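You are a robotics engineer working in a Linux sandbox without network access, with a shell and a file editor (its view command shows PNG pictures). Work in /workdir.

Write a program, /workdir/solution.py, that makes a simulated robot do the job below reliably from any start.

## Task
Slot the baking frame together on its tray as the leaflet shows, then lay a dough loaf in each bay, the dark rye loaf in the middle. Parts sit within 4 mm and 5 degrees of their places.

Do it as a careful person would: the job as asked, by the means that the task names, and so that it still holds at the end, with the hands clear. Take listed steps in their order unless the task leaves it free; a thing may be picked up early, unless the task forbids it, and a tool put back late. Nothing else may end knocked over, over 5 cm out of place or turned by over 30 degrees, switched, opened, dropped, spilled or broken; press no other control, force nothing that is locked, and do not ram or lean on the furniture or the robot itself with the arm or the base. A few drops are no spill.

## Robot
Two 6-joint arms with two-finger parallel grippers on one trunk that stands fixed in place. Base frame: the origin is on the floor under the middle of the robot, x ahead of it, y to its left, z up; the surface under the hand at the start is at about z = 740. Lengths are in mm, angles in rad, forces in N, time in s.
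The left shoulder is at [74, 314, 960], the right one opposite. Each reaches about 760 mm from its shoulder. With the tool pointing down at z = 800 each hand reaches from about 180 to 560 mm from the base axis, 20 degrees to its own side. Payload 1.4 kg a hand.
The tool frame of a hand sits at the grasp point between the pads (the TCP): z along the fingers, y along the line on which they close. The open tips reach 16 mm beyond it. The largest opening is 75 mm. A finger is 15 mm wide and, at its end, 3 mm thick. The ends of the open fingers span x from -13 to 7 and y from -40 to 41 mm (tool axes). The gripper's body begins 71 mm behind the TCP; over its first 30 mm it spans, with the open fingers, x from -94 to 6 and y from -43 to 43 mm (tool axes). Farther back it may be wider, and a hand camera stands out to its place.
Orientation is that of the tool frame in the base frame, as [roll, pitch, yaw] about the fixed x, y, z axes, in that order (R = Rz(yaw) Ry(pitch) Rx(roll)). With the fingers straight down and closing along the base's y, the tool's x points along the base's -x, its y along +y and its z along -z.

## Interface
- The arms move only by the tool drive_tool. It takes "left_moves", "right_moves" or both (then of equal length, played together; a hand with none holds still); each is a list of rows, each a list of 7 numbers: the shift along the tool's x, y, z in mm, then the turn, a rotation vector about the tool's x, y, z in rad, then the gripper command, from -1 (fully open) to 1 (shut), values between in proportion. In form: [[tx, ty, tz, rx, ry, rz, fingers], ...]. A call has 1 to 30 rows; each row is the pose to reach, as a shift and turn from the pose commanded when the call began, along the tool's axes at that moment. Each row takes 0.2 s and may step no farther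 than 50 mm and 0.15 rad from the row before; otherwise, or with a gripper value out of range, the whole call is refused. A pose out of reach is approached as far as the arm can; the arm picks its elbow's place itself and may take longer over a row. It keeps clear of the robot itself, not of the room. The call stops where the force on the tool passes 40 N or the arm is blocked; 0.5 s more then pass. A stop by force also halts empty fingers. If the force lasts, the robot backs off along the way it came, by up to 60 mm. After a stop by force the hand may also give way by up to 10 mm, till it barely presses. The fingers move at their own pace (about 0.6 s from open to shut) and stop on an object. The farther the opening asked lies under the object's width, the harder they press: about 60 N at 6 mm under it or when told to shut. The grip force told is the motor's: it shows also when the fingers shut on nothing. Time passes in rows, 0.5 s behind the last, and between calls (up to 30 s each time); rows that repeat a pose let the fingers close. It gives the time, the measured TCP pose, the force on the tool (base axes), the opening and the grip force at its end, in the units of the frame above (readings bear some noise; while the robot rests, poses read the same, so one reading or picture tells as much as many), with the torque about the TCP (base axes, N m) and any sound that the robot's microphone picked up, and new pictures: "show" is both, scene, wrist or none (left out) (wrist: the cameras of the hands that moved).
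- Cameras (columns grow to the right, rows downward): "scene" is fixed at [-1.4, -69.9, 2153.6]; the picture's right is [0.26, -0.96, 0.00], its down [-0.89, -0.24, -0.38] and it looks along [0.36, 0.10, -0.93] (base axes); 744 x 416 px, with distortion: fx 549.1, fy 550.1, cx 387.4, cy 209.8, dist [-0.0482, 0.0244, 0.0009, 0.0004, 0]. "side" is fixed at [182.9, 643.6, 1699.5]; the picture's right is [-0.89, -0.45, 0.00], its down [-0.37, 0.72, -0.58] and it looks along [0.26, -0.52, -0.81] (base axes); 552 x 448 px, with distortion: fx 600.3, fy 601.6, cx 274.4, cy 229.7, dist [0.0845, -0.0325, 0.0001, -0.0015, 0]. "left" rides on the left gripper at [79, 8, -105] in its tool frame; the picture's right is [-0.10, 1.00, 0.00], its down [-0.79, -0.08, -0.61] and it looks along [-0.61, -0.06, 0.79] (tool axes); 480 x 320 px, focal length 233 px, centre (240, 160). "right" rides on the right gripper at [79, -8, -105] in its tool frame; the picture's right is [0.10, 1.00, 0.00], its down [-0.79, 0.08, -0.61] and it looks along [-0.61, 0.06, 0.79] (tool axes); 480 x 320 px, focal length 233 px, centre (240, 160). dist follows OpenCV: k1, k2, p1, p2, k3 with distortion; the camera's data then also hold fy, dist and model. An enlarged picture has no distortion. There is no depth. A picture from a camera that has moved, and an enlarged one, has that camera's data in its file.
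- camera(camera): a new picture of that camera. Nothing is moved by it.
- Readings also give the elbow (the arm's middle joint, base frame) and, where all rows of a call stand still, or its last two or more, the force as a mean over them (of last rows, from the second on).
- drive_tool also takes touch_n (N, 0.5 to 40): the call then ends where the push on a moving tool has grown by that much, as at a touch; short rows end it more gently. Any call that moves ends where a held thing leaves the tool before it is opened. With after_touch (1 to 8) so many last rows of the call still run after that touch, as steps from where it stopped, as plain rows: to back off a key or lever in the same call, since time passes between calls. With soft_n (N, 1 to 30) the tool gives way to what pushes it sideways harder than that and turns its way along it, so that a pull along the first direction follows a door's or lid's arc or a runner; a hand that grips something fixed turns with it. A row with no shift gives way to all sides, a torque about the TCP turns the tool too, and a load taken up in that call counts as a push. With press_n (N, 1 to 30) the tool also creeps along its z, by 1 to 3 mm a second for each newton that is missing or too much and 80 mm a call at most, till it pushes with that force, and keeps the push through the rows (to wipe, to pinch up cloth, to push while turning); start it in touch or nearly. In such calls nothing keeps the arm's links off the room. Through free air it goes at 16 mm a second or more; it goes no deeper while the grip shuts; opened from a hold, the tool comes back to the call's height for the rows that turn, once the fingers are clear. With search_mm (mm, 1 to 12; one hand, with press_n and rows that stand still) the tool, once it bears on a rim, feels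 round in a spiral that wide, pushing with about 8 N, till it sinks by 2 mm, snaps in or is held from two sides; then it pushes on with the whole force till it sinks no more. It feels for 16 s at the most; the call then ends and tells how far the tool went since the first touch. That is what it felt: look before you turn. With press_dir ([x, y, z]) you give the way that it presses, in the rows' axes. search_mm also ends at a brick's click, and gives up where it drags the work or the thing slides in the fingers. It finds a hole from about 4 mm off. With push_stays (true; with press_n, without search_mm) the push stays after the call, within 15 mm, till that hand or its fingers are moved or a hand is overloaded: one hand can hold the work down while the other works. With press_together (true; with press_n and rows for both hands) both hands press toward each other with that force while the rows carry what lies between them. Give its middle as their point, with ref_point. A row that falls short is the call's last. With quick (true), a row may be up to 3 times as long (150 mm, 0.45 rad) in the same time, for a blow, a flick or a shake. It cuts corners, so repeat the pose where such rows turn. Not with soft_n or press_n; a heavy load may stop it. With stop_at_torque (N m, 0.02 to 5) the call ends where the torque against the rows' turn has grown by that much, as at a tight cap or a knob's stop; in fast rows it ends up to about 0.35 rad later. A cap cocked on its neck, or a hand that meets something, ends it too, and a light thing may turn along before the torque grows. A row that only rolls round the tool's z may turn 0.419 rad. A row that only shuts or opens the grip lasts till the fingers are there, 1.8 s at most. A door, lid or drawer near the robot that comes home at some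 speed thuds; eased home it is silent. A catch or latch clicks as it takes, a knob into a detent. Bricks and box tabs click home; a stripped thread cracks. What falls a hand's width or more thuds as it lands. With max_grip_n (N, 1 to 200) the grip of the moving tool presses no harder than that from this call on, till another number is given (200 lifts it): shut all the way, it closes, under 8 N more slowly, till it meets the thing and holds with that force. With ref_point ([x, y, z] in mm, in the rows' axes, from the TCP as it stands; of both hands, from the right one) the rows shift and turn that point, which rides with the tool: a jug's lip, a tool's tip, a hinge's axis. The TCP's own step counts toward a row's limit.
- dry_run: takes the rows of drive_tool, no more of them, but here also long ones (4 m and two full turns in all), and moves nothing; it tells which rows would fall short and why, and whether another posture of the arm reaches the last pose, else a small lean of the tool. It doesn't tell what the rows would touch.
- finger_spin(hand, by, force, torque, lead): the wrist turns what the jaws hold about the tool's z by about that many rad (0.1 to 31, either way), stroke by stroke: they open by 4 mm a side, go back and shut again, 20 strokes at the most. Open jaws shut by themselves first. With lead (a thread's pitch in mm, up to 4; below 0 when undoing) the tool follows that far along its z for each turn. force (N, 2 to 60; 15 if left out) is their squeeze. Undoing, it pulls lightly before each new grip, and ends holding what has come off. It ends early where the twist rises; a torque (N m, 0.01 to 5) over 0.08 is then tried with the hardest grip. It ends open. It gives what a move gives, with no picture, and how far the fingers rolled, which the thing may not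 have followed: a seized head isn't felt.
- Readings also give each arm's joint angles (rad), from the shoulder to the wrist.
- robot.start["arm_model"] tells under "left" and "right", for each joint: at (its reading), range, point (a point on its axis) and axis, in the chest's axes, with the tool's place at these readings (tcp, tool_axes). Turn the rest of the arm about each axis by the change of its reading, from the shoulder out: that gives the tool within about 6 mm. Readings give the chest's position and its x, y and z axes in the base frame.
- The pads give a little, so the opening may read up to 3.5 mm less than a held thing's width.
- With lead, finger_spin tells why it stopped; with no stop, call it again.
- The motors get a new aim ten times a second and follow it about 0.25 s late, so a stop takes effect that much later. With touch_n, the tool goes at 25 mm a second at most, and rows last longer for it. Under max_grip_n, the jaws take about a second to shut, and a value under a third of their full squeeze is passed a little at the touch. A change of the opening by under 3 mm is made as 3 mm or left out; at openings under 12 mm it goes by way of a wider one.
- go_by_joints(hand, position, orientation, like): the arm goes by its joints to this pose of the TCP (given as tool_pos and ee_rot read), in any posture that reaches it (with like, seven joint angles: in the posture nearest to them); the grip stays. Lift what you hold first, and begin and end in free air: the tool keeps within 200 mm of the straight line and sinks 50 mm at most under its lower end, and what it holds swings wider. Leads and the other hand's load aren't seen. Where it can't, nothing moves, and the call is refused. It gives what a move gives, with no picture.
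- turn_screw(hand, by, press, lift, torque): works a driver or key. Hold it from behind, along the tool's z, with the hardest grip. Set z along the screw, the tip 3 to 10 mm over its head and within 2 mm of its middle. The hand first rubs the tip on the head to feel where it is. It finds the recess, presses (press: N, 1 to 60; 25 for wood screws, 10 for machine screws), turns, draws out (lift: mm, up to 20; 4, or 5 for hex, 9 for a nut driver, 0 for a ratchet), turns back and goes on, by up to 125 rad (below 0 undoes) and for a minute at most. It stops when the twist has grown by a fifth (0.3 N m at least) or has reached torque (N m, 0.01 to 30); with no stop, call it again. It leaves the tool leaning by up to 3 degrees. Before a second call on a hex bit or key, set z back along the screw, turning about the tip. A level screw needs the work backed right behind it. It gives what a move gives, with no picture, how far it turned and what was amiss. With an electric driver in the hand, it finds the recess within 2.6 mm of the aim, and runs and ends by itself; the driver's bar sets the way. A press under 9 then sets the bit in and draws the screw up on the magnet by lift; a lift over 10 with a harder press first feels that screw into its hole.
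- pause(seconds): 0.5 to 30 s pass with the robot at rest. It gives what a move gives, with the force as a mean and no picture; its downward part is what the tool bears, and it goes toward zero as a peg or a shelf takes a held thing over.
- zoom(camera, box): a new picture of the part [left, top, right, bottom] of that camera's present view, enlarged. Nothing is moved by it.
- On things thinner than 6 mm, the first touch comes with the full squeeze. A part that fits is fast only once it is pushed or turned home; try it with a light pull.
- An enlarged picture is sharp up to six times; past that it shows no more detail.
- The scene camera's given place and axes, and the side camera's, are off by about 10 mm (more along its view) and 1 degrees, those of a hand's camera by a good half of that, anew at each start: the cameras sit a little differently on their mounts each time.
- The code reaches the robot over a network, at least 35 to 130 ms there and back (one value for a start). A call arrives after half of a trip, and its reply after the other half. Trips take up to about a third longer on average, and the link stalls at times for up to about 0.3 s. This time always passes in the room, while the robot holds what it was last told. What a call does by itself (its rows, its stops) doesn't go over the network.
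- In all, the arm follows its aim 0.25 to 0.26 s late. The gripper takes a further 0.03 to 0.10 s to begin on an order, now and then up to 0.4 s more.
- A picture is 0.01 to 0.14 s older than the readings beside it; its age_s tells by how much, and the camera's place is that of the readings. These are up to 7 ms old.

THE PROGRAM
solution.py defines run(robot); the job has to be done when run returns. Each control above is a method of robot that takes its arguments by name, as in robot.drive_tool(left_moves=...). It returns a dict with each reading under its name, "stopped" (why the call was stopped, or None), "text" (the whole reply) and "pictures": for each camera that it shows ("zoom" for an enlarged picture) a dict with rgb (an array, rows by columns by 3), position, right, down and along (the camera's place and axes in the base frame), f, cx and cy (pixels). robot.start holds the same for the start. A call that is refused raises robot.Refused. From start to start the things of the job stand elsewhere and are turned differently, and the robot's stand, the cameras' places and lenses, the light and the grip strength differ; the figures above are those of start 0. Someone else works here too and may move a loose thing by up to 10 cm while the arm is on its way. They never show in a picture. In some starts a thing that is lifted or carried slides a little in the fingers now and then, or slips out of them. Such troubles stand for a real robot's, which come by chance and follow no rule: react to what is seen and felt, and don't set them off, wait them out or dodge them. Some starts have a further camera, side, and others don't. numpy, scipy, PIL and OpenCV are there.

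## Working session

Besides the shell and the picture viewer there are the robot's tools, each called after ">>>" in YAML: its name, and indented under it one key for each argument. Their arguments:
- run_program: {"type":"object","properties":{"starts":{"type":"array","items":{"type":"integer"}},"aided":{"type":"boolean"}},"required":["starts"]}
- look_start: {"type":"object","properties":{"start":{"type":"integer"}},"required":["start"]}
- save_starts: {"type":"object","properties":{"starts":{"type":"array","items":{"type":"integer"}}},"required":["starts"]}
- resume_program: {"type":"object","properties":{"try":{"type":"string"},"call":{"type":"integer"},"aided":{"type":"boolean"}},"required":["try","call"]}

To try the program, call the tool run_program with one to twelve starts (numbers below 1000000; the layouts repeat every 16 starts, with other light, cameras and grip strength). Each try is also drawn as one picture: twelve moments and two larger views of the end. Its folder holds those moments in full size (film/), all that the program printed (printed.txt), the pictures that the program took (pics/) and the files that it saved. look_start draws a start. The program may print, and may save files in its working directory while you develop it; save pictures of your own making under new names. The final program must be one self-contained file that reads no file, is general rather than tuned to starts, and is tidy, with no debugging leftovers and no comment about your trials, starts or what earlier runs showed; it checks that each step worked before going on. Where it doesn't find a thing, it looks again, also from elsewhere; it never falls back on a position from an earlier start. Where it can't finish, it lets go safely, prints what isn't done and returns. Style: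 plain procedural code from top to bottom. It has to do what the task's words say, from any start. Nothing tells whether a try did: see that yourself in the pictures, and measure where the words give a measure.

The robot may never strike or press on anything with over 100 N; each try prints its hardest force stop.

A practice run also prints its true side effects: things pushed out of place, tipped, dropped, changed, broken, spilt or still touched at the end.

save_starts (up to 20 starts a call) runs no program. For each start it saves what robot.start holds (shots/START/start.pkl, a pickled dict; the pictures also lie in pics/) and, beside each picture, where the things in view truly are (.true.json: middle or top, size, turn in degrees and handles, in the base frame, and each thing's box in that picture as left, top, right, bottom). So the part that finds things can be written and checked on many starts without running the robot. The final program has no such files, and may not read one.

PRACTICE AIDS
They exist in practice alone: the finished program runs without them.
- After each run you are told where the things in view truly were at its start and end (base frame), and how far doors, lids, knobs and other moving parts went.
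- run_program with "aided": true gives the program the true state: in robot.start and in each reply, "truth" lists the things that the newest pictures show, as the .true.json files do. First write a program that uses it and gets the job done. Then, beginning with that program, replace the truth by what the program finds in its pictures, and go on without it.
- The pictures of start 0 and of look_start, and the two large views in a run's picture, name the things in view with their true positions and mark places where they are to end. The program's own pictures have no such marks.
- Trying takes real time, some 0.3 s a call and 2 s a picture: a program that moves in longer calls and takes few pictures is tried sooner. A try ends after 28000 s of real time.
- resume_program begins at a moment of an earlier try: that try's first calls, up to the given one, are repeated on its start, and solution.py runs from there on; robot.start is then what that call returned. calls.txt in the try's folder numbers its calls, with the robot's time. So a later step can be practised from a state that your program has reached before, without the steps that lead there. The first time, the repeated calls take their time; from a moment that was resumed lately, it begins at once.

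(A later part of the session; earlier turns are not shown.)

```bash
cd /workdir; for s in 300 308 143 189 1018 1008; do echo "### $s"; grep -E "EXP|DROPPED|STOPPED|FINAL|== drag" runs/080_start$s/log.txt | cut -c1-170; done
```

```text
### 300
c160 STOPPED stopped in row 9 (left hand): the held thing left the tool; the commanded p
c160 DROPPED width 0.0
c375 STOPPED stopped in row 11 (right hand): the held thing left the tool; the commanded
c375 DROPPED width 26.8
c610 EXP ('white', 88.0) (1.2 -0.2 1.3) frame(-0.4 0.9) -> aim [5.4 0.9 3.9] got (6.2 -0.4 3.5) frame(-0.4 1.2)
c622 STOPPED stopped in row 6 (left hand): the held thing left the tool; the commanded p
c660 EXP ('white', 88.0) (6.2 -0.4 3.5) frame(-0.4 1.2) -> aim [0. 0. 0.] got (2.0 3.8 2.0) frame(-0.4 1.2)
c671 STOPPED stopped in row 9 (right hand): the held thing left the tool; the commanded 
c679 STOPPED stopped in row 3 (right hand): the held thing left the tool; the commanded 
c702 EXP ('rye', 0.0) (-2.2 -0.3 0.7) frame(-0.4 1.2) -> aim [ 4.4 -0.3 -2.3] got (4.2 -1.4 -2.6) frame(-0.3 1.3)
c749 EXP ('rye', 0.0) (4.2 -1.4 -2.6) frame(-0.3 1.3) -> aim [ 0. -0. -0.] got (6.0 0.1 -1.0) frame(-0.9 0.3)
c789 EXP ('white', -88.0) (0.7 0.5 0.6) frame(-0.9 0.3) -> aim [-3.3  1.5 -4.2] got (-1.4 1.2 -0.4) frame(-1.3 -0.0)
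c824 EXP ('white', -88.0) (-1.4 1.2 -0.4) frame(-1.3 -0.0) -> aim [-0.  0. -0.] got (-0.7 0.4 0.2) frame(-1.4 -0.4)
c874 STOPPED stopped in row 5 (left hand): the held thing left the tool; the commanded p
c916 EXP ('white', 88.0) (1.9 5.6 2.0) frame(-1.4 -0.4) -> aim [-4.6 -1.3 -4.7] got (4.9 10.8 -1.6) frame(-0.7 0.6)
c963 STOPPED stopped in row 7 (left hand): the held thing left the tool; the commanded p
c1005 EXP ('white', 88.0) (4.9 10.8 -1.6) frame(-0.7 0.6) -> aim [-0. -0. -0.] got (-10.4 0.2 -7.4) frame(-1.1 1.3)
c1047 EXP ('rye', 0.0) (6.0 -0.3 -1.0) frame(-1.1 1.3) -> aim [ 3.6 -2.3  5.6] got (4.6 0.7 1.9) frame(-1.7 -0.7)
c1061 STOPPED stopped in row 3 (right hand): the held thing left the tool; the commanded 
c1084 EXP ('rye', 0.0) (4.6 0.7 1.9) frame(-1.7 -0.7) -> aim [ 0. -0.  0.] got (2.9 0.7 3.1) frame(-1.9 -0.0)
c1129 EXP ('white', -88.0) (-0.6 0.7 0.3) frame(-1.9 -0.0) -> aim [ 4.1 -1.8 -5.6] got (3.7 -0.6 -3.5) frame(-1.7 -2.4)
c1165 EXP ('white', -88.0) (3.7 -0.6 -3.5) frame(-1.7 -2.4) -> aim [ 0. -0. -0.] got (-0.2 0.5 -2.8) frame(-1.4 -2.6)
c1165 == drag L2(u-15 t16)[-2.5 -2.7 -0.0 | 0.05 -0.03 -1.29]
c1296 STOPPED stopped in row 13 (right hand): the held thing left the tool; the commanded
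c1296 DROPPED width 19.2
c1431 STOPPED stopped in row 7 (left hand): the held thing left the tool; the commanded p
c1443 STOPPED stopped in row 7 (left hand): the held thing left the tool; the commanded p
c1454 STOPPED stopped in row 5 (left hand): the held thing left the tool; the commanded p
c1527 == drag R2(u40 t-0)[-2.8 -0.6 0.0 | -0.02 -0.01 -0.85]
c1587 == drag L3(u-15 t16)[-6.4 -1.0 -0.0 | 0.01 -0.00 -0.44]
c1720 FINAL l(-1.7 -1.3 -0.1) l(-1.2 -1.2 -0.1) c(-0.6 1.5 -0.2) c(-1.4 1.7 -0.3) c(-1.5 1.6 -0.2) c(-1.0 0.9 -0.2) w(1.2 2.1 -2.6) r(0.6 -0.5 -0.4) w(0.5 -0.9 -2.2)
### 308
c423 EXP ('white', 88.0) (0.2 -1.4 -0.5) frame(1.1 1.0) -> aim [-4.2 -1.3 -3.3] got (-3.7 0.3 -3.8) frame(1.1 0.4)
c432 STOPPED stopped in row 4 (left hand): the held thing left the tool; the commanded p
c457 EXP ('white', 88.0) (-3.7 0.3 -3.8) frame(1.1 0.4) -> aim [-0. -0. -0.] got (-4.5 1.5 -2.0) frame(1.1 0.4)
c467 STOPPED stopped in row 9 (left hand): the held thing left the tool; the commanded p
c506 EXP ('rye', 0.0) (-1.8 0.2 -1.8) frame(1.1 0.4) -> aim [ 3.2 -1.7  4.4] got (-2.3 9.8 0.9) frame(1.0 1.0)
c529 STOPPED stopped in row 4 (left hand): the held thing left the tool; the commanded p
c593 EXP ('rye', 0.0) (-2.3 9.8 0.9) frame(1.0 1.0) -> aim [ 0. -0.  0.] got (-8.6 0.5 -2.0) frame(0.7 2.5)
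c652 EXP ('white', -88.0) (0.5 -1.0 -0.5) frame(0.7 2.5) -> aim [-5.3  1.   6.8] got (-5.2 1.1 3.9) frame(0.5 3.2)
c666 STOPPED stopped in row 7 (right hand): the held thing left the tool; the commanded 
c705 EXP ('white', -88.0) (-5.2 1.1 3.9) frame(0.5 3.2) -> aim [-0.  0.  0.] got (-5.8 -1.3 0.9) frame(0.8 -1.0)
c751 STOPPED stopped in row 4 (left hand): the held thing left the tool; the commanded p
c776 EXP ('white', 88.0) (-4.5 3.0 -4.1) frame(0.8 -1.0) -> aim [-4.8 -0.2  2.1] got (-7.5 0.6 0.4) frame(0.3 -0.8)
c809 EXP ('white', 88.0) (-7.5 0.6 0.4) frame(0.3 -0.8) -> aim [-0. -0.  0.] got (-0.2 -0.7 1.5) frame(0.3 -0.7)
c831 STOPPED stopped in row 7 (left hand): the held thing left the tool; the commanded p
c855 STOPPED stopped in row 1 (left hand): the held thing left the tool; the commanded p
c894 EXP ('rye', 0.0) (-8.0 2.9 -1.9) frame(0.3 -0.7) -> aim [-4.1  2.2 -4.9] got (-8.6 2.1 -1.0) frame(0.1 0.9)
c941 EXP ('rye', 0.0) (-8.6 2.1 -1.0) frame(0.1 0.9) -> aim [-0.  0. -0.] got (-0.3 0.3 -0.2) frame(0.1 1.1)
c1007 EXP ('white', -88.0) (-5.8 -3.2 1.8) frame(0.1 1.1) -> aim [ 5.5 -2.3 -3.5] got (-11.1 0.4 -1.9) frame(-1.4 0.6)
c1019 STOPPED stopped in row 4 (right hand): the held thing left the tool; the commanded 
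c1044 EXP ('white', -88.0) (-11.1 0.4 -1.9) frame(-1.4 0.6) -> aim [ 0. -0. -0.] got (-11.3 -0.1 -1.7) frame(-2.1 0.3)
c1062 == drag R2(u40 t-8)[-4.3 1.1 0.0 | 0.06 -0.01 1.00]
c1154 STOPPED stopped in row 8 (right hand): the held thing left the tool; the commanded 
c1212 STOPPED stopped in row 7 (right hand): the held thing left the tool; the commanded 
c1231 STOPPED stopped in row 7 (right hand): the held thing left the tool; the commanded 
c1260 == drag R2(u20 t-0)[-3.7 -2.2 0.0 | -0.00 -0.00 0.99]
c1352 STOPPED stopped in row 7 (right hand): the held thing left the tool; the commanded 
c1382 == drag R2(u40 t-8)[-2.9 -2.7 0.0 | 0.01 -0.00 0.69]
c1473 STOPPED stopped in row 7 (right hand): the held thing left the tool; the commanded 
c1514 STOPPED stopped in row 9 (right hand): the held thing left the tool; the commanded 
c1555 FINAL l(4.9 -2.7 0.9) l(3.0 -1.7 0.8) c(-4.2 -3.9 1.0) c(-2.6 -4.1 0.9) c(-1.2 -4.7 0.9) c(-0.0 -4.7 0.8) w(-0.2 -1.3 1.7) r(-0.4 1.0 -0.0) w(-11.8 0.6 0.5)
### 143
c468 STOPPED stopped in row 4 (right hand): the held thing left the tool; the commanded 
c494 EXP ('white', 88.0) (1.5 1.1 -0.4) frame(0.4 -1.3) -> aim [ 4.  -2.3 -6.6] got (-0.0 -2.3 -3.6) frame(0.4 -1.4)
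c547 STOPPED stopped in row 4 (right hand): the held thing left the tool; the commanded 
c584 EXP ('white', 88.0) (-0.0 -2.3 -3.6) frame(0.4 -1.4) -> aim [ 0. -0. -0.] got (9.0 -2.3 -0.9) frame(-0.4 -4.7)
c606 STOPPED stopped in row 7 (right hand): the held thing left the tool; the commanded 
c650 EXP ('rye', 0.0) (-0.5 3.1 -0.6) frame(-0.4 -4.7) -> aim [ 5.9 -1.   4.7] got (0.5 -1.4 2.1) frame(-0.4 -5.2)
c684 EXP ('rye', 0.0) (0.5 -1.4 2.1) frame(-0.4 -5.2) -> aim [ 0. -0.  0.] got (-0.4 -0.0 4.0) frame(-1.1 -4.4)
c726 STOPPED stopped in row 16 (right hand): the held thing left the tool; the commanded
c766 EXP ('white', -88.0) (1.1 3.3 -1.3) frame(-1.1 -4.4) -> aim [-5.5  0.9 -6.8] got (-8.8 -0.2 -3.0) frame(-0.4 -6.1)
c779 STOPPED stopped in row 8 (right hand): the held thing left the tool; the commanded 
c808 EXP ('white', -88.0) (-8.8 -0.2 -3.0) frame(-0.4 -6.1) -> aim [-0.  0. -0.] got (-8.9 -5.1 0.9) frame(-0.3 -6.1)
c821 STOPPED stopped in row 7 (right hand): the held thing left the tool; the commanded 
c857 EXP ('white', 88.0) (9.0 -0.9 -1.4) frame(-0.3 -6.1) -> aim [-4.3  1.8  3.6] got (6.6 -3.5 -0.2) frame(-0.3 -6.3)
c904 STOPPED stopped in row 7 (right hand): the held thing left the tool; the commanded 
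c934 EXP ('white', 88.0) (6.6 -3.5 -0.2) frame(-0.3 -6.3) -> aim [-0.  0.  0.] got (5.9 -1.5 -0.1) frame(-0.1 -6.8)
c1006 EXP ('rye', 0.0) (-0.1 2.0 4.3) frame(-0.1 -6.8) -> aim [-4.5 -2.6  6.2] got (1.3 0.7 5.7) frame(-6.6 -6.1)
c1082 EXP ('rye', 0.0) (1.3 0.7 5.7) frame(-6.6 -6.1) -> aim [-0. -0.  0.] got (-3.3 -1.5 1.4) frame(-6.3 -6.9)
c1124 STOPPED stopped in row 12 (right hand): the held thing left the tool; the commanded
c1164 EXP ('white', -88.0) (-5.0 -4.1 0.6) frame(-6.3 -6.9) -> aim [ 4.3 -0.2  5.9] got (-9.8 -6.1 3.8) frame(-6.4 -8.1)
c1208 STOPPED stopped in row 2 (right hand): the held thing left the tool; the commanded 
c1233 EXP ('white', -88.0) (-9.8 -6.1 3.8) frame(-6.4 -8.1) -> aim [ 0. -0.  0.] got (-9.0 -2.0 -0.3) frame(-6.6 -6.8)
c1251 == drag L14(u40 t8)[-3.3 -7.3 0.1 | 0.08 -0.06 0.32]
c1338 == drag R0(u20 t-0)[-8.4 -0.5 -0.0 | 0.00 0.00 0.86]
c1441 STOPPED stopped in row 7 (right hand): the held thing left the tool; the commanded 
c1462 STOPPED stopped in row 6 (right hand): the held thing left the tool; the commanded 
c1651 FINAL l(0.7 -1.7 0.5) l(-0.5 -1.1 0.5) c(-2.7 0.6 0.6) c(-1.6 0.0 0.6) c(-0.6 0.1 0.5) c(-0.0 -0.6 0.5) w(-1.6 -0.9 1.3) r(-2.5 -0.1 1.3) w(-1.4 -0.4 3.1)
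### 189
c232 == drag R0(u20 t-0)[0.1 -3.1 0.0 | -0.00 0.00 -0.39]
c352 == drag R3(u20 t-0)[-0.4 -2.3 0.0 | 0.00 -0.00 -0.35]
c399 == drag R0(u20 t-0)[-4.5 -1.0 0.0 | -0.01 -0.00 -0.07]
c555 EXP ('white', 88.0) (0.1 -0.7 -0.1) frame(-1.7 -1.2) -> aim [-3.8  0.4  2.1] got (-1.7 -0.9 2.7) frame(-1.8 -0.8)
c584 EXP ('white', 88.0) (-1.7 -0.9 2.7) frame(-1.8 -0.8) -> aim [-0.  0.  0.] got (-0.9 -0.6 2.5) frame(-1.5 -0.8)
c617 EXP ('rye', 0.0) (-0.1 -1.5 -1.6) frame(-1.5 -0.8) -> aim [ 3.4 -2.9  5. ] got (0.5 -0.6 2.5) frame(-1.8 -1.9)
c649 EXP ('rye', 0.0) (0.5 -0.6 2.5) frame(-1.8 -1.9) -> aim [ 0. -0.  0.] got (-0.1 0.4 3.7) frame(-1.8 -1.7)
c684 EXP ('white', -88.0) (-0.6 1.2 -0.3) frame(-1.8 -1.7) -> aim [-6.  -2.1  3.7] got (-4.1 -0.2 0.6) frame(-2.1 -2.2)
c712 EXP ('white', -88.0) (-4.1 -0.2 0.6) frame(-2.1 -2.2) -> aim [-0. -0.  0.] got (0.3 0.5 0.4) frame(-2.1 -2.8)
c741 EXP ('white', 88.0) (-1.3 1.1 2.2) frame(-2.1 -2.8) -> aim [ 3.6  1.9 -3.6] got (3.3 1.2 -0.1) frame(-2.0 -1.4)
c780 EXP ('white', 88.0) (3.3 1.2 -0.1) frame(-2.0 -1.4) -> aim [ 0.  0. -0.] got (0.6 0.4 0.2) frame(-1.9 -2.0)
c816 EXP ('rye', 0.0) (-0.1 0.7 3.3) frame(-1.9 -2.0) -> aim [ 4.   2.3 -4.3] got (5.7 1.8 0.6) frame(-1.9 -1.4)
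c849 EXP ('rye', 0.0) (5.7 1.8 0.6) frame(-1.9 -1.4) -> aim [ 0.  0. -0.] got (3.3 1.0 -0.0) frame(-2.3 -1.6)
c881 EXP ('white', -88.0) (0.3 -0.3 0.8) frame(-2.3 -1.6) -> aim [ 4.2 -1.2  2.5] got (2.9 -0.2 2.4) frame(-2.6 -1.8)
c911 EXP ('white', -88.0) (2.9 -0.2 2.4) frame(-2.6 -1.8) -> aim [ 0. -0.  0.] got (2.1 0.1 1.8) frame(-2.8 -1.6)
c1013 FINAL l(2.1 -2.6 0.2) l(1.9 -2.4 0.2) c(-2.6 -2.0 0.2) c(-2.7 -1.6 0.2) c(-2.4 -2.6 0.2) c(-1.5 -2.4 0.0) w(0.6 -2.3 0.4) r(1.2 -2.0 1.2) w(1.9 -1.1 1.9)
### 1018
c476 == drag R0(u20 t-0)[-3.2 -1.7 -0.0 | 0.03 0.00 0.30]
c500 == drag R0(u20 t-0)[-3.2 -1.5 -0.0 | 0.01 0.00 0.38]
c524 == drag R0(u20 t-0)[-3.2 -1.4 -0.0 | 0.01 0.00 0.39]
c717 EXP ('white', 88.0) (-0.6 0.4 0.4) frame(-1.3 -2.0) -> aim [-2.7  1.4  5.7] got (-1.8 0.3 3.4) frame(-1.1 -0.2)
c746 EXP ('white', 88.0) (-1.8 0.3 3.4) frame(-1.1 -0.2) -> aim [-0.  0.  0.] got (-0.8 -0.3 3.9) frame(-1.0 -0.2)
c776 EXP ('rye', 0.0) (0.8 -2.6 0.2) frame(-1.0 -0.2) -> aim [-2.9 -2.9  6.6] got (-1.7 -0.7 3.5) frame(-1.3 -0.5)
c810 EXP ('rye', 0.0) (-1.7 -0.7 3.5) frame(-1.3 -0.5) -> aim [-0. -0.  0.] got (-0.6 -0.3 2.4) frame(-1.4 -0.3)
c840 EXP ('white', -88.0) (-0.7 -1.7 -2.0) frame(-1.4 -0.3) -> aim [ 3.  -0.1 -3.5] got (4.4 0.2 -3.4) frame(-1.9 -0.8)
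c853 STOPPED stopped in row 4 (right hand): the held thing left the tool; the commanded 
c871 EXP ('white', -88.0) (4.4 0.2 -3.4) frame(-1.9 -0.8) -> aim [ 0. -0. -0.] got (1.2 0.1 -0.9) frame(-1.9 0.3)
c900 EXP ('white', 88.0) (-0.9 -0.3 3.3) frame(-1.9 0.3) -> aim [ 2.7 -0.2 -4.4] got (2.4 0.5 -0.7) frame(-1.7 -0.8)
c927 EXP ('white', 88.0) (2.4 0.5 -0.7) frame(-1.7 -0.8) -> aim [ 0. -0. -0.] got (1.3 0.2 -2.2) frame(-1.7 -0.7)
c967 EXP ('rye', 0.0) (-0.6 0.1 3.4) frame(-1.7 -0.7) -> aim [-2.6  2.6  2.3] got (-3.2 0.6 5.6) frame(-1.9 1.6)
c1014 STOPPED stopped in row 4 (left hand): the held thing left the tool; the commanded p
c1042 EXP ('rye', 0.0) (-3.2 0.6 5.6) frame(-1.9 1.6) -> aim [-0.  0.  0.] got (-9.6 2.1 -0.4) frame(-2.1 2.9)
c1081 EXP ('white', -88.0) (1.3 -2.4 -1.1) frame(-2.1 2.9) -> aim [ 5.8 -0.8  6.4] got (5.1 0.7 4.0) frame(-2.2 2.0)
c1113 EXP ('white', -88.0) (5.1 0.7 4.0) frame(-2.2 2.0) -> aim [ 0. -0.  0.] got (3.8 -0.1 4.0) frame(-2.9 1.8)
c1124 == drag R3(u-15 t8)[-5.5 2.7 0.0 | 0.03 0.00 2.05]
c1334 FINAL l(2.4 -1.5 1.1) l(-0.4 -1.2 1.1) c(-3.9 -0.4 1.2) c(-2.4 -1.4 1.2) c(0.1 -1.1 1.3) c(1.4 -1.3 1.3) w(1.3 -0.4 -0.8) r(-2.5 -0.2 -2.2) w(-1.2 -1.6 2.0)
### 1008
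c516 STOPPED stopped in row 4 (right hand): the held thing left the tool; the commanded 
c539 == drag R4(u40 t-0)[-1.2 2.5 -0.0 | 0.03 -0.01 0.16]
c630 STOPPED stopped in row 2 (left hand): the held thing left the tool; the commanded p
c653 EXP ('white', 88.0) (1.3 -0.4 -1.3) frame(-0.9 0.9) -> aim [ 2.9 -0.4 -4.1] got (-0.1 1.1 -1.7) frame(-0.8 1.1)
c664 STOPPED stopped in row 4 (left hand): the held thing left the tool; the commanded p
c687 EXP ('white', 88.0) (-0.1 1.1 -1.7) frame(-0.8 1.1) -> aim [ 0. -0. -0.] got (-1.8 0.6 -0.8) frame(-0.9 1.2)
c705 STOPPED stopped in row 3 (left hand): the held thing left the tool; the commanded p
c729 EXP ('rye', 0.0) (0.7 0.5 1.0) frame(-0.9 1.2) -> aim [ 5.2 -2.  -5. ] got (0.4 1.5 -0.1) frame(-0.8 1.6)
c764 EXP ('rye', 0.0) (0.4 1.5 -0.1) frame(-0.8 1.6) -> aim [ 0. -0. -0.] got (-0.0 1.0 -0.0) frame(-0.9 1.6)
c779 STOPPED stopped in row 6 (right hand): the held thing left the tool; the commanded 
c812 EXP ('white', -88.0) (-1.0 1.2 -0.7) frame(-0.9 1.6) -> aim [ 4.  -1.3  5.9] got (-2.0 -3.0 0.3) frame(-0.9 1.6)
c866 STOPPED stopped in row 4 (right hand): the held thing left the tool; the commanded 
c900 EXP ('white', -88.0) (-2.0 -3.0 0.3) frame(-0.9 1.6) -> aim [ 0. -0.  0.] got (-11.8 -1.8 0.2) frame(-4.9 -0.5)
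c944 EXP ('white', 88.0) (-2.1 1.5 -0.4) frame(-4.9 -0.5) -> aim [ 5.  -0.2  6.9] got (6.5 -1.2 2.8) frame(-5.7 -0.4)
c956 STOPPED stopped in row 7 (left hand): the held thing left the tool; the commanded p
c983 EXP ('white', 88.0) (6.5 -1.2 2.8) frame(-5.7 -0.4) -> aim [ 0. -0.  0.] got (1.4 -0.7 -1.5) frame(-5.8 -0.2)
c1109 EXP ('rye', 0.0) (1.2 1.9 -3.5) frame(-5.8 -0.2) -> aim [ 4.7  2.2 -3.3] got (0.1 -0.1 3.2) frame(-8.5 1.2)
c1120 STOPPED stopped in row 4 (left hand): the held thing left the tool; the commanded p
c1155 EXP ('rye', 0.0) (0.1 -0.1 3.2) frame(-8.5 1.2) -> aim [ 0.  0. -0.] got (-1.3 1.1 2.9) frame(-8.5 1.1)
c1176 STOPPED stopped in row 4 (right hand): the held thing left the tool; the commanded 
c1197 STOPPED stopped in row 7 (right hand): the held thing left the tool; the commanded 
c1219 EXP ('white', -88.0) (-9.1 -3.2 -0.1) frame(-8.5 1.1) -> aim [2.9 2.6 4.2] got (-10.8 -2.3 1.4) frame(-8.7 3.4)
c1263 EXP ('white', -88.0) (-10.8 -2.3 1.4) frame(-8.7 3.4) -> aim [0. 0. 0.] got (-0.1 -0.7 0.8) frame(-8.6 3.2)
c1279 == drag R4(u20 t-0)[-7.0 4.2 0.0 | -0.01 -0.00 -1.30]
c1358 == drag L4(u20 t-0)[-7.0 0.7 0.0 | 0.03 -0.00 0.36]
c1438 STOPPED stopped in row 5 (left hand): the held thing left the tool; the commanded p
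c1592 == drag R4(u40 t-0)[-2.8 2.8 -0.0 | 0.01 -0.01 0.51]
c1720 STOPPED stopped in row 3 (left hand): the held thing left the tool; the commanded p
c1782 FINAL l(-2.6 -1.4 -0.1) l(-2.5 -1.2 -0.1) c(-0.8 2.5 0.1) c(-1.5 2.4 0.0) c(-1.5 2.1 0.0) c(-1.4 2.0 -0.0) w(0.7 -0.5 1.7) r(-3.7 3.5 1.6) w(0.1 2.6 -0.5)
```

```bash
cd /workdir; cat dev/g2.py; python dev/g2.py 078 2>&1 | tail -30; for n in 077 076 075; do echo $n; python dev/g2.py $n 2>&1 | tail -12; done
```

```text
import glob,sys,collections,numpy as np
S=collections.defaultdict(list)
for d in sorted(glob.glob('/workdir/runs/%s_*'%sys.argv[1])):
    L=[l.split() for l in open(d+'/grips.txt')];out=d[-3:]+': '
    for i,l in enumerate(L):
        if l[0]=='loaf': n=0;out+=' |'+l[1][0]+' ';continue
        n+=1;last=i+1==len(L) or L[i+1][0]=='loaf'
        S[l[0]].append((float(l[1]),float(l[2]),'!' in l[4],last))
        if last: out+='n%d '%n+' '.join('%s%s/%s%s'%(m[0],m[1],m[2],m[4].replace('.','')) for m in L[max(i-n+1,i-2):i+1])
    print(out)
for k,v in sorted(S.items()):
    v=np.array(v);print(k,len(v),'ends',int(v[:,3].sum()),'stops',int(v[:,2].sum()),'w pct',np.percentile(v[:,0],(0,5,50,95)).round(1),'f pct',np.percentile(v[:,1],(5,50,95,100)).round(1))
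301:  |w n8 E45.4/3.8! F45.8/3.3 G43.5/2.5
305:  |w n6 D43.2/5.6 E44.0/4.7! F42.6/3.1! |r n29 E43.7/5.1! F45.6/3.4 G41.6/3.7! |w n6 D45.1/3.5 E44.6/3.6! F43.4/0.0!
307:  |w n13 D43.1/5.4 E42.1/6.7!! F36.6/8.6! |r n5 B38.6/12.4! C41.9/6.6 D42.0/2.9!
308:  |w n14 E42.9/4.6! F41.3/6.1! G43.2/0.1!! |w n7 E42.9/4.3!! F36.2/15.2! G41.6/2.3 |r n7 E41.6/5.8! F43.2/4.0 G43.2/0.1!
309:  |w n7 A44.6/6.3 B45.8/3.7! C42.9/5.2 |w n11 E44.6/2.7! F37.2/10.7! G42.8/1.9 |r n9 G42.0/6.4 A41.8/7.9 B44.6/2.6
311:  |w n14 E43.4/3.6 F41.3/5.8! G36.6/7.6 |r n5 C43.8/3.8 D42.2/4.8 E42.9/0.4 |w n5 A44.2/5.0 B46.1/0.5! C42.9/3.4
312:  |w n5 E43.5/5.8! F42.8/6.5! G43.2/3.5 |r n8 F43.9/5.7 G43.5/3.5! A41.5/4.7! |w n6 E42.5/3.7! F36.0/14.8! G43.2/1.4
314:  |w n14 E44.1/5.2! F43.8/4.6 G43.1/3.4!!! |w n7 E44.0/4.5! F43.6/5.3 G42.5/0.2! |r n14 E43.6/5.0! F43.5/5.6 G43.2/0.0!!!
315:  |w n24 E43.4/4.4! F43.7/4.1 G38.4/5.0! |w n63 E43.4/3.4! F42.3/4.4! G43.7/1.6!
321:  |r n6 C43.4/5.0 D41.9/4.8! E42.8/0.9! |w n7 C46.2/2.9 D43.4/4.9 E42.8/1.0!!
323:  |w n5 E46.7/3.3! F46.9/3.6 G43.4/3.9! |r n5 C43.3/3.9 D42.5/4.4 E44.5/2.1! |w n11 G43.8/5.5!! A43.7/4.7 B46.1/0.2!
324:  |w n5 E44.3/6.0! F44.3/5.2 G43.6/3.5!! |w n14 E36.5/15.7!! F37.1/10.8! G43.0/2.0 |r n41 D43.0/4.3 E43.4/4.1! F43.0/0.1!
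A 54 ends 1 stops 3 w pct [41.4 41.7 43.8 46. ] f pct [ 3.   4.6  7.  10.6]
B 54 ends 2 stops 47 w pct [38.6 39.6 44.8 46.8] f pct [ 0.3  3.5 10.5 15.6]
C 55 ends 2 stops 1 w pct [41.9 42.8 44.5 46.6] f pct [ 2.2  3.4  6.6 11.3]
D 55 ends 1 stops 5 w pct [41.2 41.9 43.4 46.8] f pct [3.1 4.8 6.6 8.4]
E 55 ends 4 stops 51 w pct [36.5 42.  43.7 45.5] f pct [ 1.8  4.3  6.  15.7]
F 54 ends 4 stops 19 w pct [36.  36.9 43.5 45.7] f pct [ 3.1  4.6 10.7 15.2]
G 54 ends 17 stops 42 w pct [36.6 41.6 43.4 45. ] f pct [ 0.2  3.5  7.6 11.5]
077
Traceback (most recent call last):
  File "/workdir/dev/g2.py", line 4, in <module>
    L=[l.split() for l in open(d+'/grips.txt')];out=d[-3:]+': '
                          ~~~~^^^^^^^^^^^^^^^^
FileNotFoundError: [Errno 2] No such file or directory: '/workdir/runs/077_start308/grips.txt'
076
Traceback (most recent call last):
  File "/workdir/dev/g2.py", line 4, in <module>
    L=[l.split() for l in open(d+'/grips.txt')];out=d[-3:]+': '
                          ~~~~^^^^^^^^^^^^^^^^
FileNotFoundError: [Errno 2] No such file or directory: '/workdir/runs/076_start308/grips.txt'
075
Traceback (most recent call last):
  File "/workdir/dev/g2.py", line 4, in <module>
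    L=[l.split() for l in open(d+'/grips.txt')];out=d[-3:]+': '
                          ~~~~^^^^^^^^^^^^^^^^
FileNotFoundError: [Errno 2] No such file or directory: '/workdir/runs/075_start308/grips.txt'
```

```bash
cd /workdir; for f in runs/*/log.txt; do n=$(grep -c "== nudge" $f); if [ $n -gt 0 ]; then echo -n "$(basename $(dirname $f)):$n "; fi; done | sed 's/_start/:/g' | fold -w 220; echo; for f in runs/06[34]_*/log.txt; do echo $f; grep EXP $f | cut -c1-130 | head -12; done | head -70
```

```text
012:0:8 012:11:1 012:2:7 012:28:9 013:32:2 013:44:1 015:33:4 015:38:1 015:43:1 021:10:2 022:107:8 022:118:10 025:132:3 025:135:1 025:137:3 025:139:2 031:3:1 032:143:5 032:167:2 032:169:1 032:172:2 035:178:1 041:176:5 041
:191:1 041:210:1 062:194:8 063:1018:22 063:143:24 063:189:15 064:1008:8 064:1018:8 072:129:9 072:132:5 072:133:7 072:135:9 072:138:4 072:168:12 073:302:1 073:315:2 080:1008:18 080:1018:15 080:143:16 080:189:15 080:300:15
 080:308:17 
runs/063_start1018/log.txt
c550 EXP ('white', 88.0) (-1.4 1.3 2.2) frame(-0.7 0.6) -> aim [-2.7  1.4  5.7] got (-4.6 1.9 3.3) frame(-0.7 1.9)
c589 EXP ('white', 88.0) (-4.6 1.9 3.3) frame(-0.7 1.9) -> aim [-0.  0.  0.] got (-1.3 -0.1 -0.1) frame(-0.5 1.9)
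c619 EXP ('rye', 0.0) (-0.6 -1.0 0.2) frame(-0.5 1.9) -> aim [-2.9 -2.9  6.6] got (-0.8 -1.0 3.9) frame(-0.5 2.0)
c656 EXP ('rye', 0.0) (-0.8 -1.0 3.9) frame(-0.5 2.0) -> aim [-0. -0.  0.] got (-2.0 0.7 4.6) frame(-0.5 2.0)
c696 EXP ('white', -88.0) (-0.7 -0.6 0.4) frame(-0.5 2.0) -> aim [ 3.  -0.1 -3.5] got (-2.1 -2.2 -0.2) frame(-0.7 2.1)
c721 EXP ('white', -88.0) (-2.1 -2.2 -0.2) frame(-0.7 2.1) -> aim [ 0. -0. -0.] got (-1.8 0.3 0.6) frame(-0.8 1.9)
c753 EXP ('white', 88.0) (-1.3 -0.2 -0.2) frame(-0.8 1.9) -> aim [ 2.7 -0.2 -4.4] got (-1.7 0.6 -1.2) frame(-0.7 1.8)
c786 EXP ('white', 88.0) (-1.7 0.6 -1.2) frame(-0.7 1.8) -> aim [ 0. -0. -0.] got (-2.3 1.3 -0.2) frame(-0.6 1.9)
c819 EXP ('rye', 0.0) (-3.2 0.6 3.8) frame(-0.6 1.9) -> aim [-2.6  2.6  2.3] got (-3.7 1.7 3.6) frame(-0.6 2.0)
c856 EXP ('rye', 0.0) (-3.7 1.7 3.6) frame(-0.6 2.0) -> aim [-0.  0.  0.] got (-2.7 -0.2 1.9) frame(-0.4 1.9)
c901 EXP ('white', -88.0) (-1.1 -0.2 0.5) frame(-0.4 1.9) -> aim [ 5.8 -0.8  6.4] got (-3.6 -1.6 0.6) frame(-0.6 1.5)
c933 EXP ('white', -88.0) (-3.6 -1.6 0.6) frame(-0.6 1.5) -> aim [ 0. -0.  0.] got (-4.3 -1.6 0.4) frame(-0.6 1.5)
runs/063_start143/log.txt
c774 EXP ('white', 88.0) (2.2 -2.4 -0.4) frame(-1.1 1.4) -> aim [ 4.  -2.3 -6.6] got (0.8 -1.1 -0.1) frame(-1.0 -1.1)
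c822 EXP ('white', 88.0) (0.8 -1.1 -0.1) frame(-1.0 -1.1) -> aim [ 0. -0. -0.] got (-0.8 -2.7 0.2) frame(-0.9 -0.8)
c862 EXP ('rye', 0.0) (-1.5 0.6 0.8) frame(-0.9 -0.8) -> aim [ 5.9 -1.   4.7] got (-1.1 0.1 -0.1) frame(-1.0 -0.4)
c898 EXP ('rye', 0.0) (-1.1 0.1 -0.1) frame(-1.0 -0.4) -> aim [ 0. -0.  0.] got (-0.4 -1.0 0.8) frame(-1.3 -0.7)
c964 EXP ('white', -88.0) (1.1 3.1 -0.5) frame(-1.3 -0.7) -> aim [-5.5  0.9 -6.8] got (-1.3 -1.2 -2.5) frame(-1.2 -0.1)
c1003 EXP ('white', -88.0) (-1.3 -1.2 -2.5) frame(-1.2 -0.1) -> aim [-0.  0. -0.] got (-3.6 0.4 -2.9) frame(-1.7 -0.2)
c1079 EXP ('white', 88.0) (-1.5 -3.8 0.4) frame(-1.7 -0.2) -> aim [-4.3  1.8  3.6] got (-2.9 -0.7 2.5) frame(-1.8 0.7)
c1122 EXP ('white', 88.0) (-2.9 -0.7 2.5) frame(-1.8 0.7) -> aim [-0.  0.  0.] got (-2.5 0.6 4.1) frame(-1.8 1.0)
c1185 EXP ('rye', 0.0) (1.1 -2.8 3.6) frame(-1.8 1.0) -> aim [-4.5 -2.6  6.2] got (0.0 -0.5 2.9) frame(-2.8 2.4)
c1227 EXP ('rye', 0.0) (0.0 -0.5 2.9) frame(-2.8 2.4) -> aim [-0. -0.  0.] got (-0.3 -0.3 1.8) frame(-3.0 1.9)
c1270 EXP ('white', -88.0) (-5.0 -1.5 -1.0) frame(-3.0 1.9) -> aim [ 4.3 -0.2  5.9] got (-4.3 -3.4 2.4) frame(-3.0 1.9)
c1338 EXP ('white', -88.0) (-4.3 -3.4 2.4) frame(-3.0 1.9) -> aim [ 0. -0.  0.] got (-4.7 0.4 3.6) frame(-2.9 2.8)
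runs/063_start189/log.txt
c586 EXP ('white', 88.0) (-0.0 -2.0 -0.7) frame(-0.0 0.4) -> aim [-3.8  0.4  2.1] got (-0.6 -1.6 -0.8) frame(-0.2 0.4)
c628 EXP ('white', 88.0) (-0.6 -1.6 -0.8) frame(-0.2 0.4) -> aim [-0.  0.  0.] got (-5.1 -4.3 -0.4) frame(-0.0 0.4)
c670 EXP ('rye', 0.0) (-1.8 -0.9 -3.4) frame(-0.0 0.4) -> aim [ 3.4 -2.9  5. ] got (-1.5 -0.4 -2.3) frame(-0.3 -0.2)
c696 EXP ('rye', 0.0) (-1.5 -0.4 -2.3) frame(-0.3 -0.2) -> aim [ 0. -0.  0.] got (-1.0 0.6 0.6) frame(-0.3 -0.4)
c730 EXP ('white', -88.0) (-0.0 2.0 -1.1) frame(-0.3 -0.4) -> aim [-6.  -2.1  3.7] got (-0.1 1.0 -0.2) frame(-0.3 -0.6)
c778 EXP ('white', -88.0) (-0.1 1.0 -0.2) frame(-0.3 -0.6) -> aim [-0. -0.  0.] got (-8.9 0.1 -0.4) frame(-0.3 -0.8)
c839 EXP ('white', 88.0) (-5.4 -3.5 -0.7) frame(-0.3 -0.8) -> aim [ 3.6  1.9 -3.6] got (-9.2 -0.9 -0.9) frame(-2.7 -0.2)
c868 EXP ('white', 88.0) (-9.2 -0.9 -0.9) frame(-2.7 -0.2) -> aim [ 0.  0. -0.] got (-1.6 0.5 -0.9) frame(-1.4 -0.1)
c919 EXP ('rye', 0.0) (2.1 -0.1 5.8) frame(-1.4 -0.1) -> aim [ 4.   2.3 -4.3] got (2.3 1.5 -2.1) frame(-1.7 1.3)
c952 EXP ('rye', 0.0) (2.3 1.5 -2.1) frame(-1.7 1.3) -> aim [ 0.  0. -0.] got (2.7 0.1 -1.6) frame(-1.7 1.8)
c994 EXP ('white', -88.0) (-9.1 -1.9 0.5) frame(-1.7 1.8) -> aim [ 4.2 -1.2  2.5] got (3.2 0.8 3.7) frame(-1.6 1.5)
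c1031 EXP ('white', -88.0) (3.2 0.8 3.7) frame(-1.6 1.5) -> aim [ 0. -0.  0.] got (2.8 1.2 3.1) frame(-1.9 1.4)
runs/064_start1008/log.txt
c617 EXP ('white', 88.0) (1.6 -0.3 -0.6) frame(-0.9 1.1) -> aim [ 2.9 -0.4 -4.1] got (0.9 0.2 -2.4) frame(-0.9 1.0)
c653 EXP ('white', 88.0) (0.9 0.2 -2.4) frame(-0.9 1.0) -> aim [ 0. -0. -0.] got (-0.2 -1.1 -1.9) frame(-0.8 1.1)
c698 EXP ('rye', 0.0) (1.4 -1.1 1.1) frame(-0.8 1.1) -> aim [ 5.2 -2.  -5. ] got (0.8 -0.3 -0.1) frame(-0.9 1.0)
c743 EXP ('rye', 0.0) (0.8 -0.3 -0.1) frame(-0.9 1.0) -> aim [ 0. -0. -0.] got (1.1 -2.6 0.4) frame(-1.2 1.8)
c798 EXP ('white', -88.0) (-0.6 -0.6 -0.6) frame(-1.2 1.8) -> aim [ 4.  -1.3  5.9] got (3.5 -0.7 5.0) frame(-1.0 0.5)
c843 EXP ('white', -88.0) (3.5 -0.7 5.0) frame(-1.0 0.5) -> aim [ 0. -0.  0.] got (2.1 -0.2 3.0) frame(-0.8 -0.8)
c886 EXP ('white', 88.0) (-1.0 0.6 -1.3) frame(-0.8 -0.8) -> aim [ 5.  -0.2  6.9] got (-0.7 0.3 -0.4) frame(-0.9 -0.5)
c924 EXP ('white', 88.0) (-0.7 0.3 -0.4) frame(-0.9 -0.5) -> aim [ 0. -0.  0.] got (0.2 0.1 0.5) frame(-0.9 -0.4)
runs/064_start1018/log.txt
c585 EXP ('white', 88.0) (0.4 -0.0 -0.4) frame(-1.6 1.1) -> aim [-2.7  1.4  5.7] got (-0.8 -0.2 2.9) frame(-1.5 2.9)
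c631 EXP ('white', 88.0) (-0.8 -0.2 2.9) frame(-1.5 2.9) -> aim [-0.  0.  0.] got (-0.6 -3.0 0.6) frame(-1.6 3.3)
c693 EXP ('rye', 0.0) (-0.6 -4.2 0.4) frame(-1.6 3.3) -> aim [-2.9 -2.9  6.6] got (-1.7 -1.1 5.3) frame(-1.3 3.9)
c735 EXP ('rye', 0.0) (-1.7 -1.1 5.3) frame(-1.3 3.9) -> aim [-0. -0.  0.] got (-2.7 0.2 4.2) frame(-1.6 3.4)
c773 EXP ('white', -88.0) (-0.4 -1.3 -0.5) frame(-1.6 3.4) -> aim [ 3.  -0.1 -3.5] got (0.5 -0.6 -2.8) frame(-1.5 3.3)
c809 EXP ('white', -88.0) (0.5 -0.6 -2.8) frame(-1.5 3.3) -> aim [ 0. -0. -0.] got (-1.0 -0.8 -1.1) frame(-1.7 3.8)
c842 EXP ('white', 88.0) (-0.6 -2.8 0.5) frame(-1.7 3.8) -> aim [ 2.7 -0.2 -4.4] got (0.3 -0.4 -1.5) frame(-1.3 2.6)
c874 EXP ('white', 88.0) (0.3 -0.4 -1.5) frame(-1.3 2.6) -> aim [ 0. -0. -0.] got (1.3 -0.5 -1.6) frame(-1.5 3.0)
runs/064_start143/log.txt
```

```bash
cd /workdir; python dev/g2.py 079 2>&1 | tail -5; grep -h "nudged" runs/080_*/log.txt | awk '{print $NF}' | tr -d w | python -c "
import sys,numpy as np
w=np.array([float(x) for x in sys.stdin]);print(len(w),np.sort(w).round(0))"; grep -h "nudged" runs/072_*/log.txt runs/062_*/log.txt runs/041_*/log.txt| awk '{print $NF}' | tr -d w | python -c "
import sys,numpy as np
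w=np.array([float(x) for x in sys.stdin]);print(len(w),np.sort(w).round(1))"; grep -h "shut w" runs/080_*/log.txt | tr '\n' ';'
```

```text
U1 480 ends 1 stops 0 w pct [42.8 45.6 49.2 50.1] f pct [0.5 1.2 3.2 7.1]
U2 480 ends 1 stops 0 w pct [42.8 44.5 46.2 49.2] f pct [ 1.5  2.7  4.6 21.4]
U3 480 ends 4 stops 0 w pct [42.4 44.4 45.9 46.8] f pct [ 2.3  3.2  6.4 18.9]
U4 479 ends 1 stops 0 w pct [42.6 44.  45.6 46.4] f pct [ 2.6  3.8  7.3 10.4]
U5 480 ends 2 stops 0 w pct [41.9 43.5 44.3 45.9] f pct [ 3.1  5.1  7.  12. ]
96 [ 0.  0.  0.  0.  0.  0.  0.  0.  0.  0.  0.  0.  0.  0.  0.  0.  4. 11.
 13. 15. 16. 19. 20. 21. 22. 23. 23. 23. 23. 23. 26. 26. 26. 26. 26. 29.
 29. 30. 36. 37. 37. 37. 38. 38. 39. 41. 42. 42. 42. 42. 42. 42. 42. 42.
 42. 43. 43. 43. 43. 43. 43. 43. 43. 43. 43. 43. 43. 43. 43. 43. 43. 43.
 43. 43. 43. 43. 43. 43. 43. 43. 44. 44. 44. 44. 44. 44. 44. 45. 45. 45.
 45. 46. 46. 46. 46. 47.]
56 [40.6 45.1 45.5 45.5 45.7 45.8 45.8 45.8 46.  46.  46.  46.  46.1 46.1
 46.2 46.2 46.3 46.3 46.3 46.3 46.3 46.3 46.4 46.4 46.4 46.4 46.4 46.4
 46.4 46.4 46.5 46.5 46.5 46.5 46.5 46.6 46.6 46.6 46.7 46.8 46.8 46.8
 46.8 46.9 46.9 46.9 47.  47.  47.  47.3 47.6 47.6 47.7 47.7 47.7 48. ]
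c282 shut w46.9 f2.9;c310 shut w46.9 f2.4;c363 shut w43.6 f6.0;c405 shut w44.6 f4.7;c431 shut w43.9 f6.1;c590 shut w45.2 f3.6;c620 shut w46.3 f3.6;c656 shut w46.6 f3.1;c310 shut w44.1 f5.5;c339 shut w45.6 f3.0;c386 shut w44.5 f4.6;c412 shut w44.8 f4.2;c309 shut w45.2 f3.8;c333 shut w45.6 f3.7;c468 shut w42.0 f5.8;c489 shut w45.6 f4.0;c344 shut w45.3 f5.3;c373 shut w45.9 f4.4;c403 shut w45.9 f3.9;c496 shut w43.7 f5.7;c523 shut w45.1 f4.8;c1240 shut w43.5 f7.4;c1295 shut w43.9 f3.7;c1326 shut w43.1 f4.3;c1364 shut w44.5 f5.0;c276 shut w45.8 f3.8;c305 shut w45.4 f3.5;c348 shut w45.4 f4.2;
```

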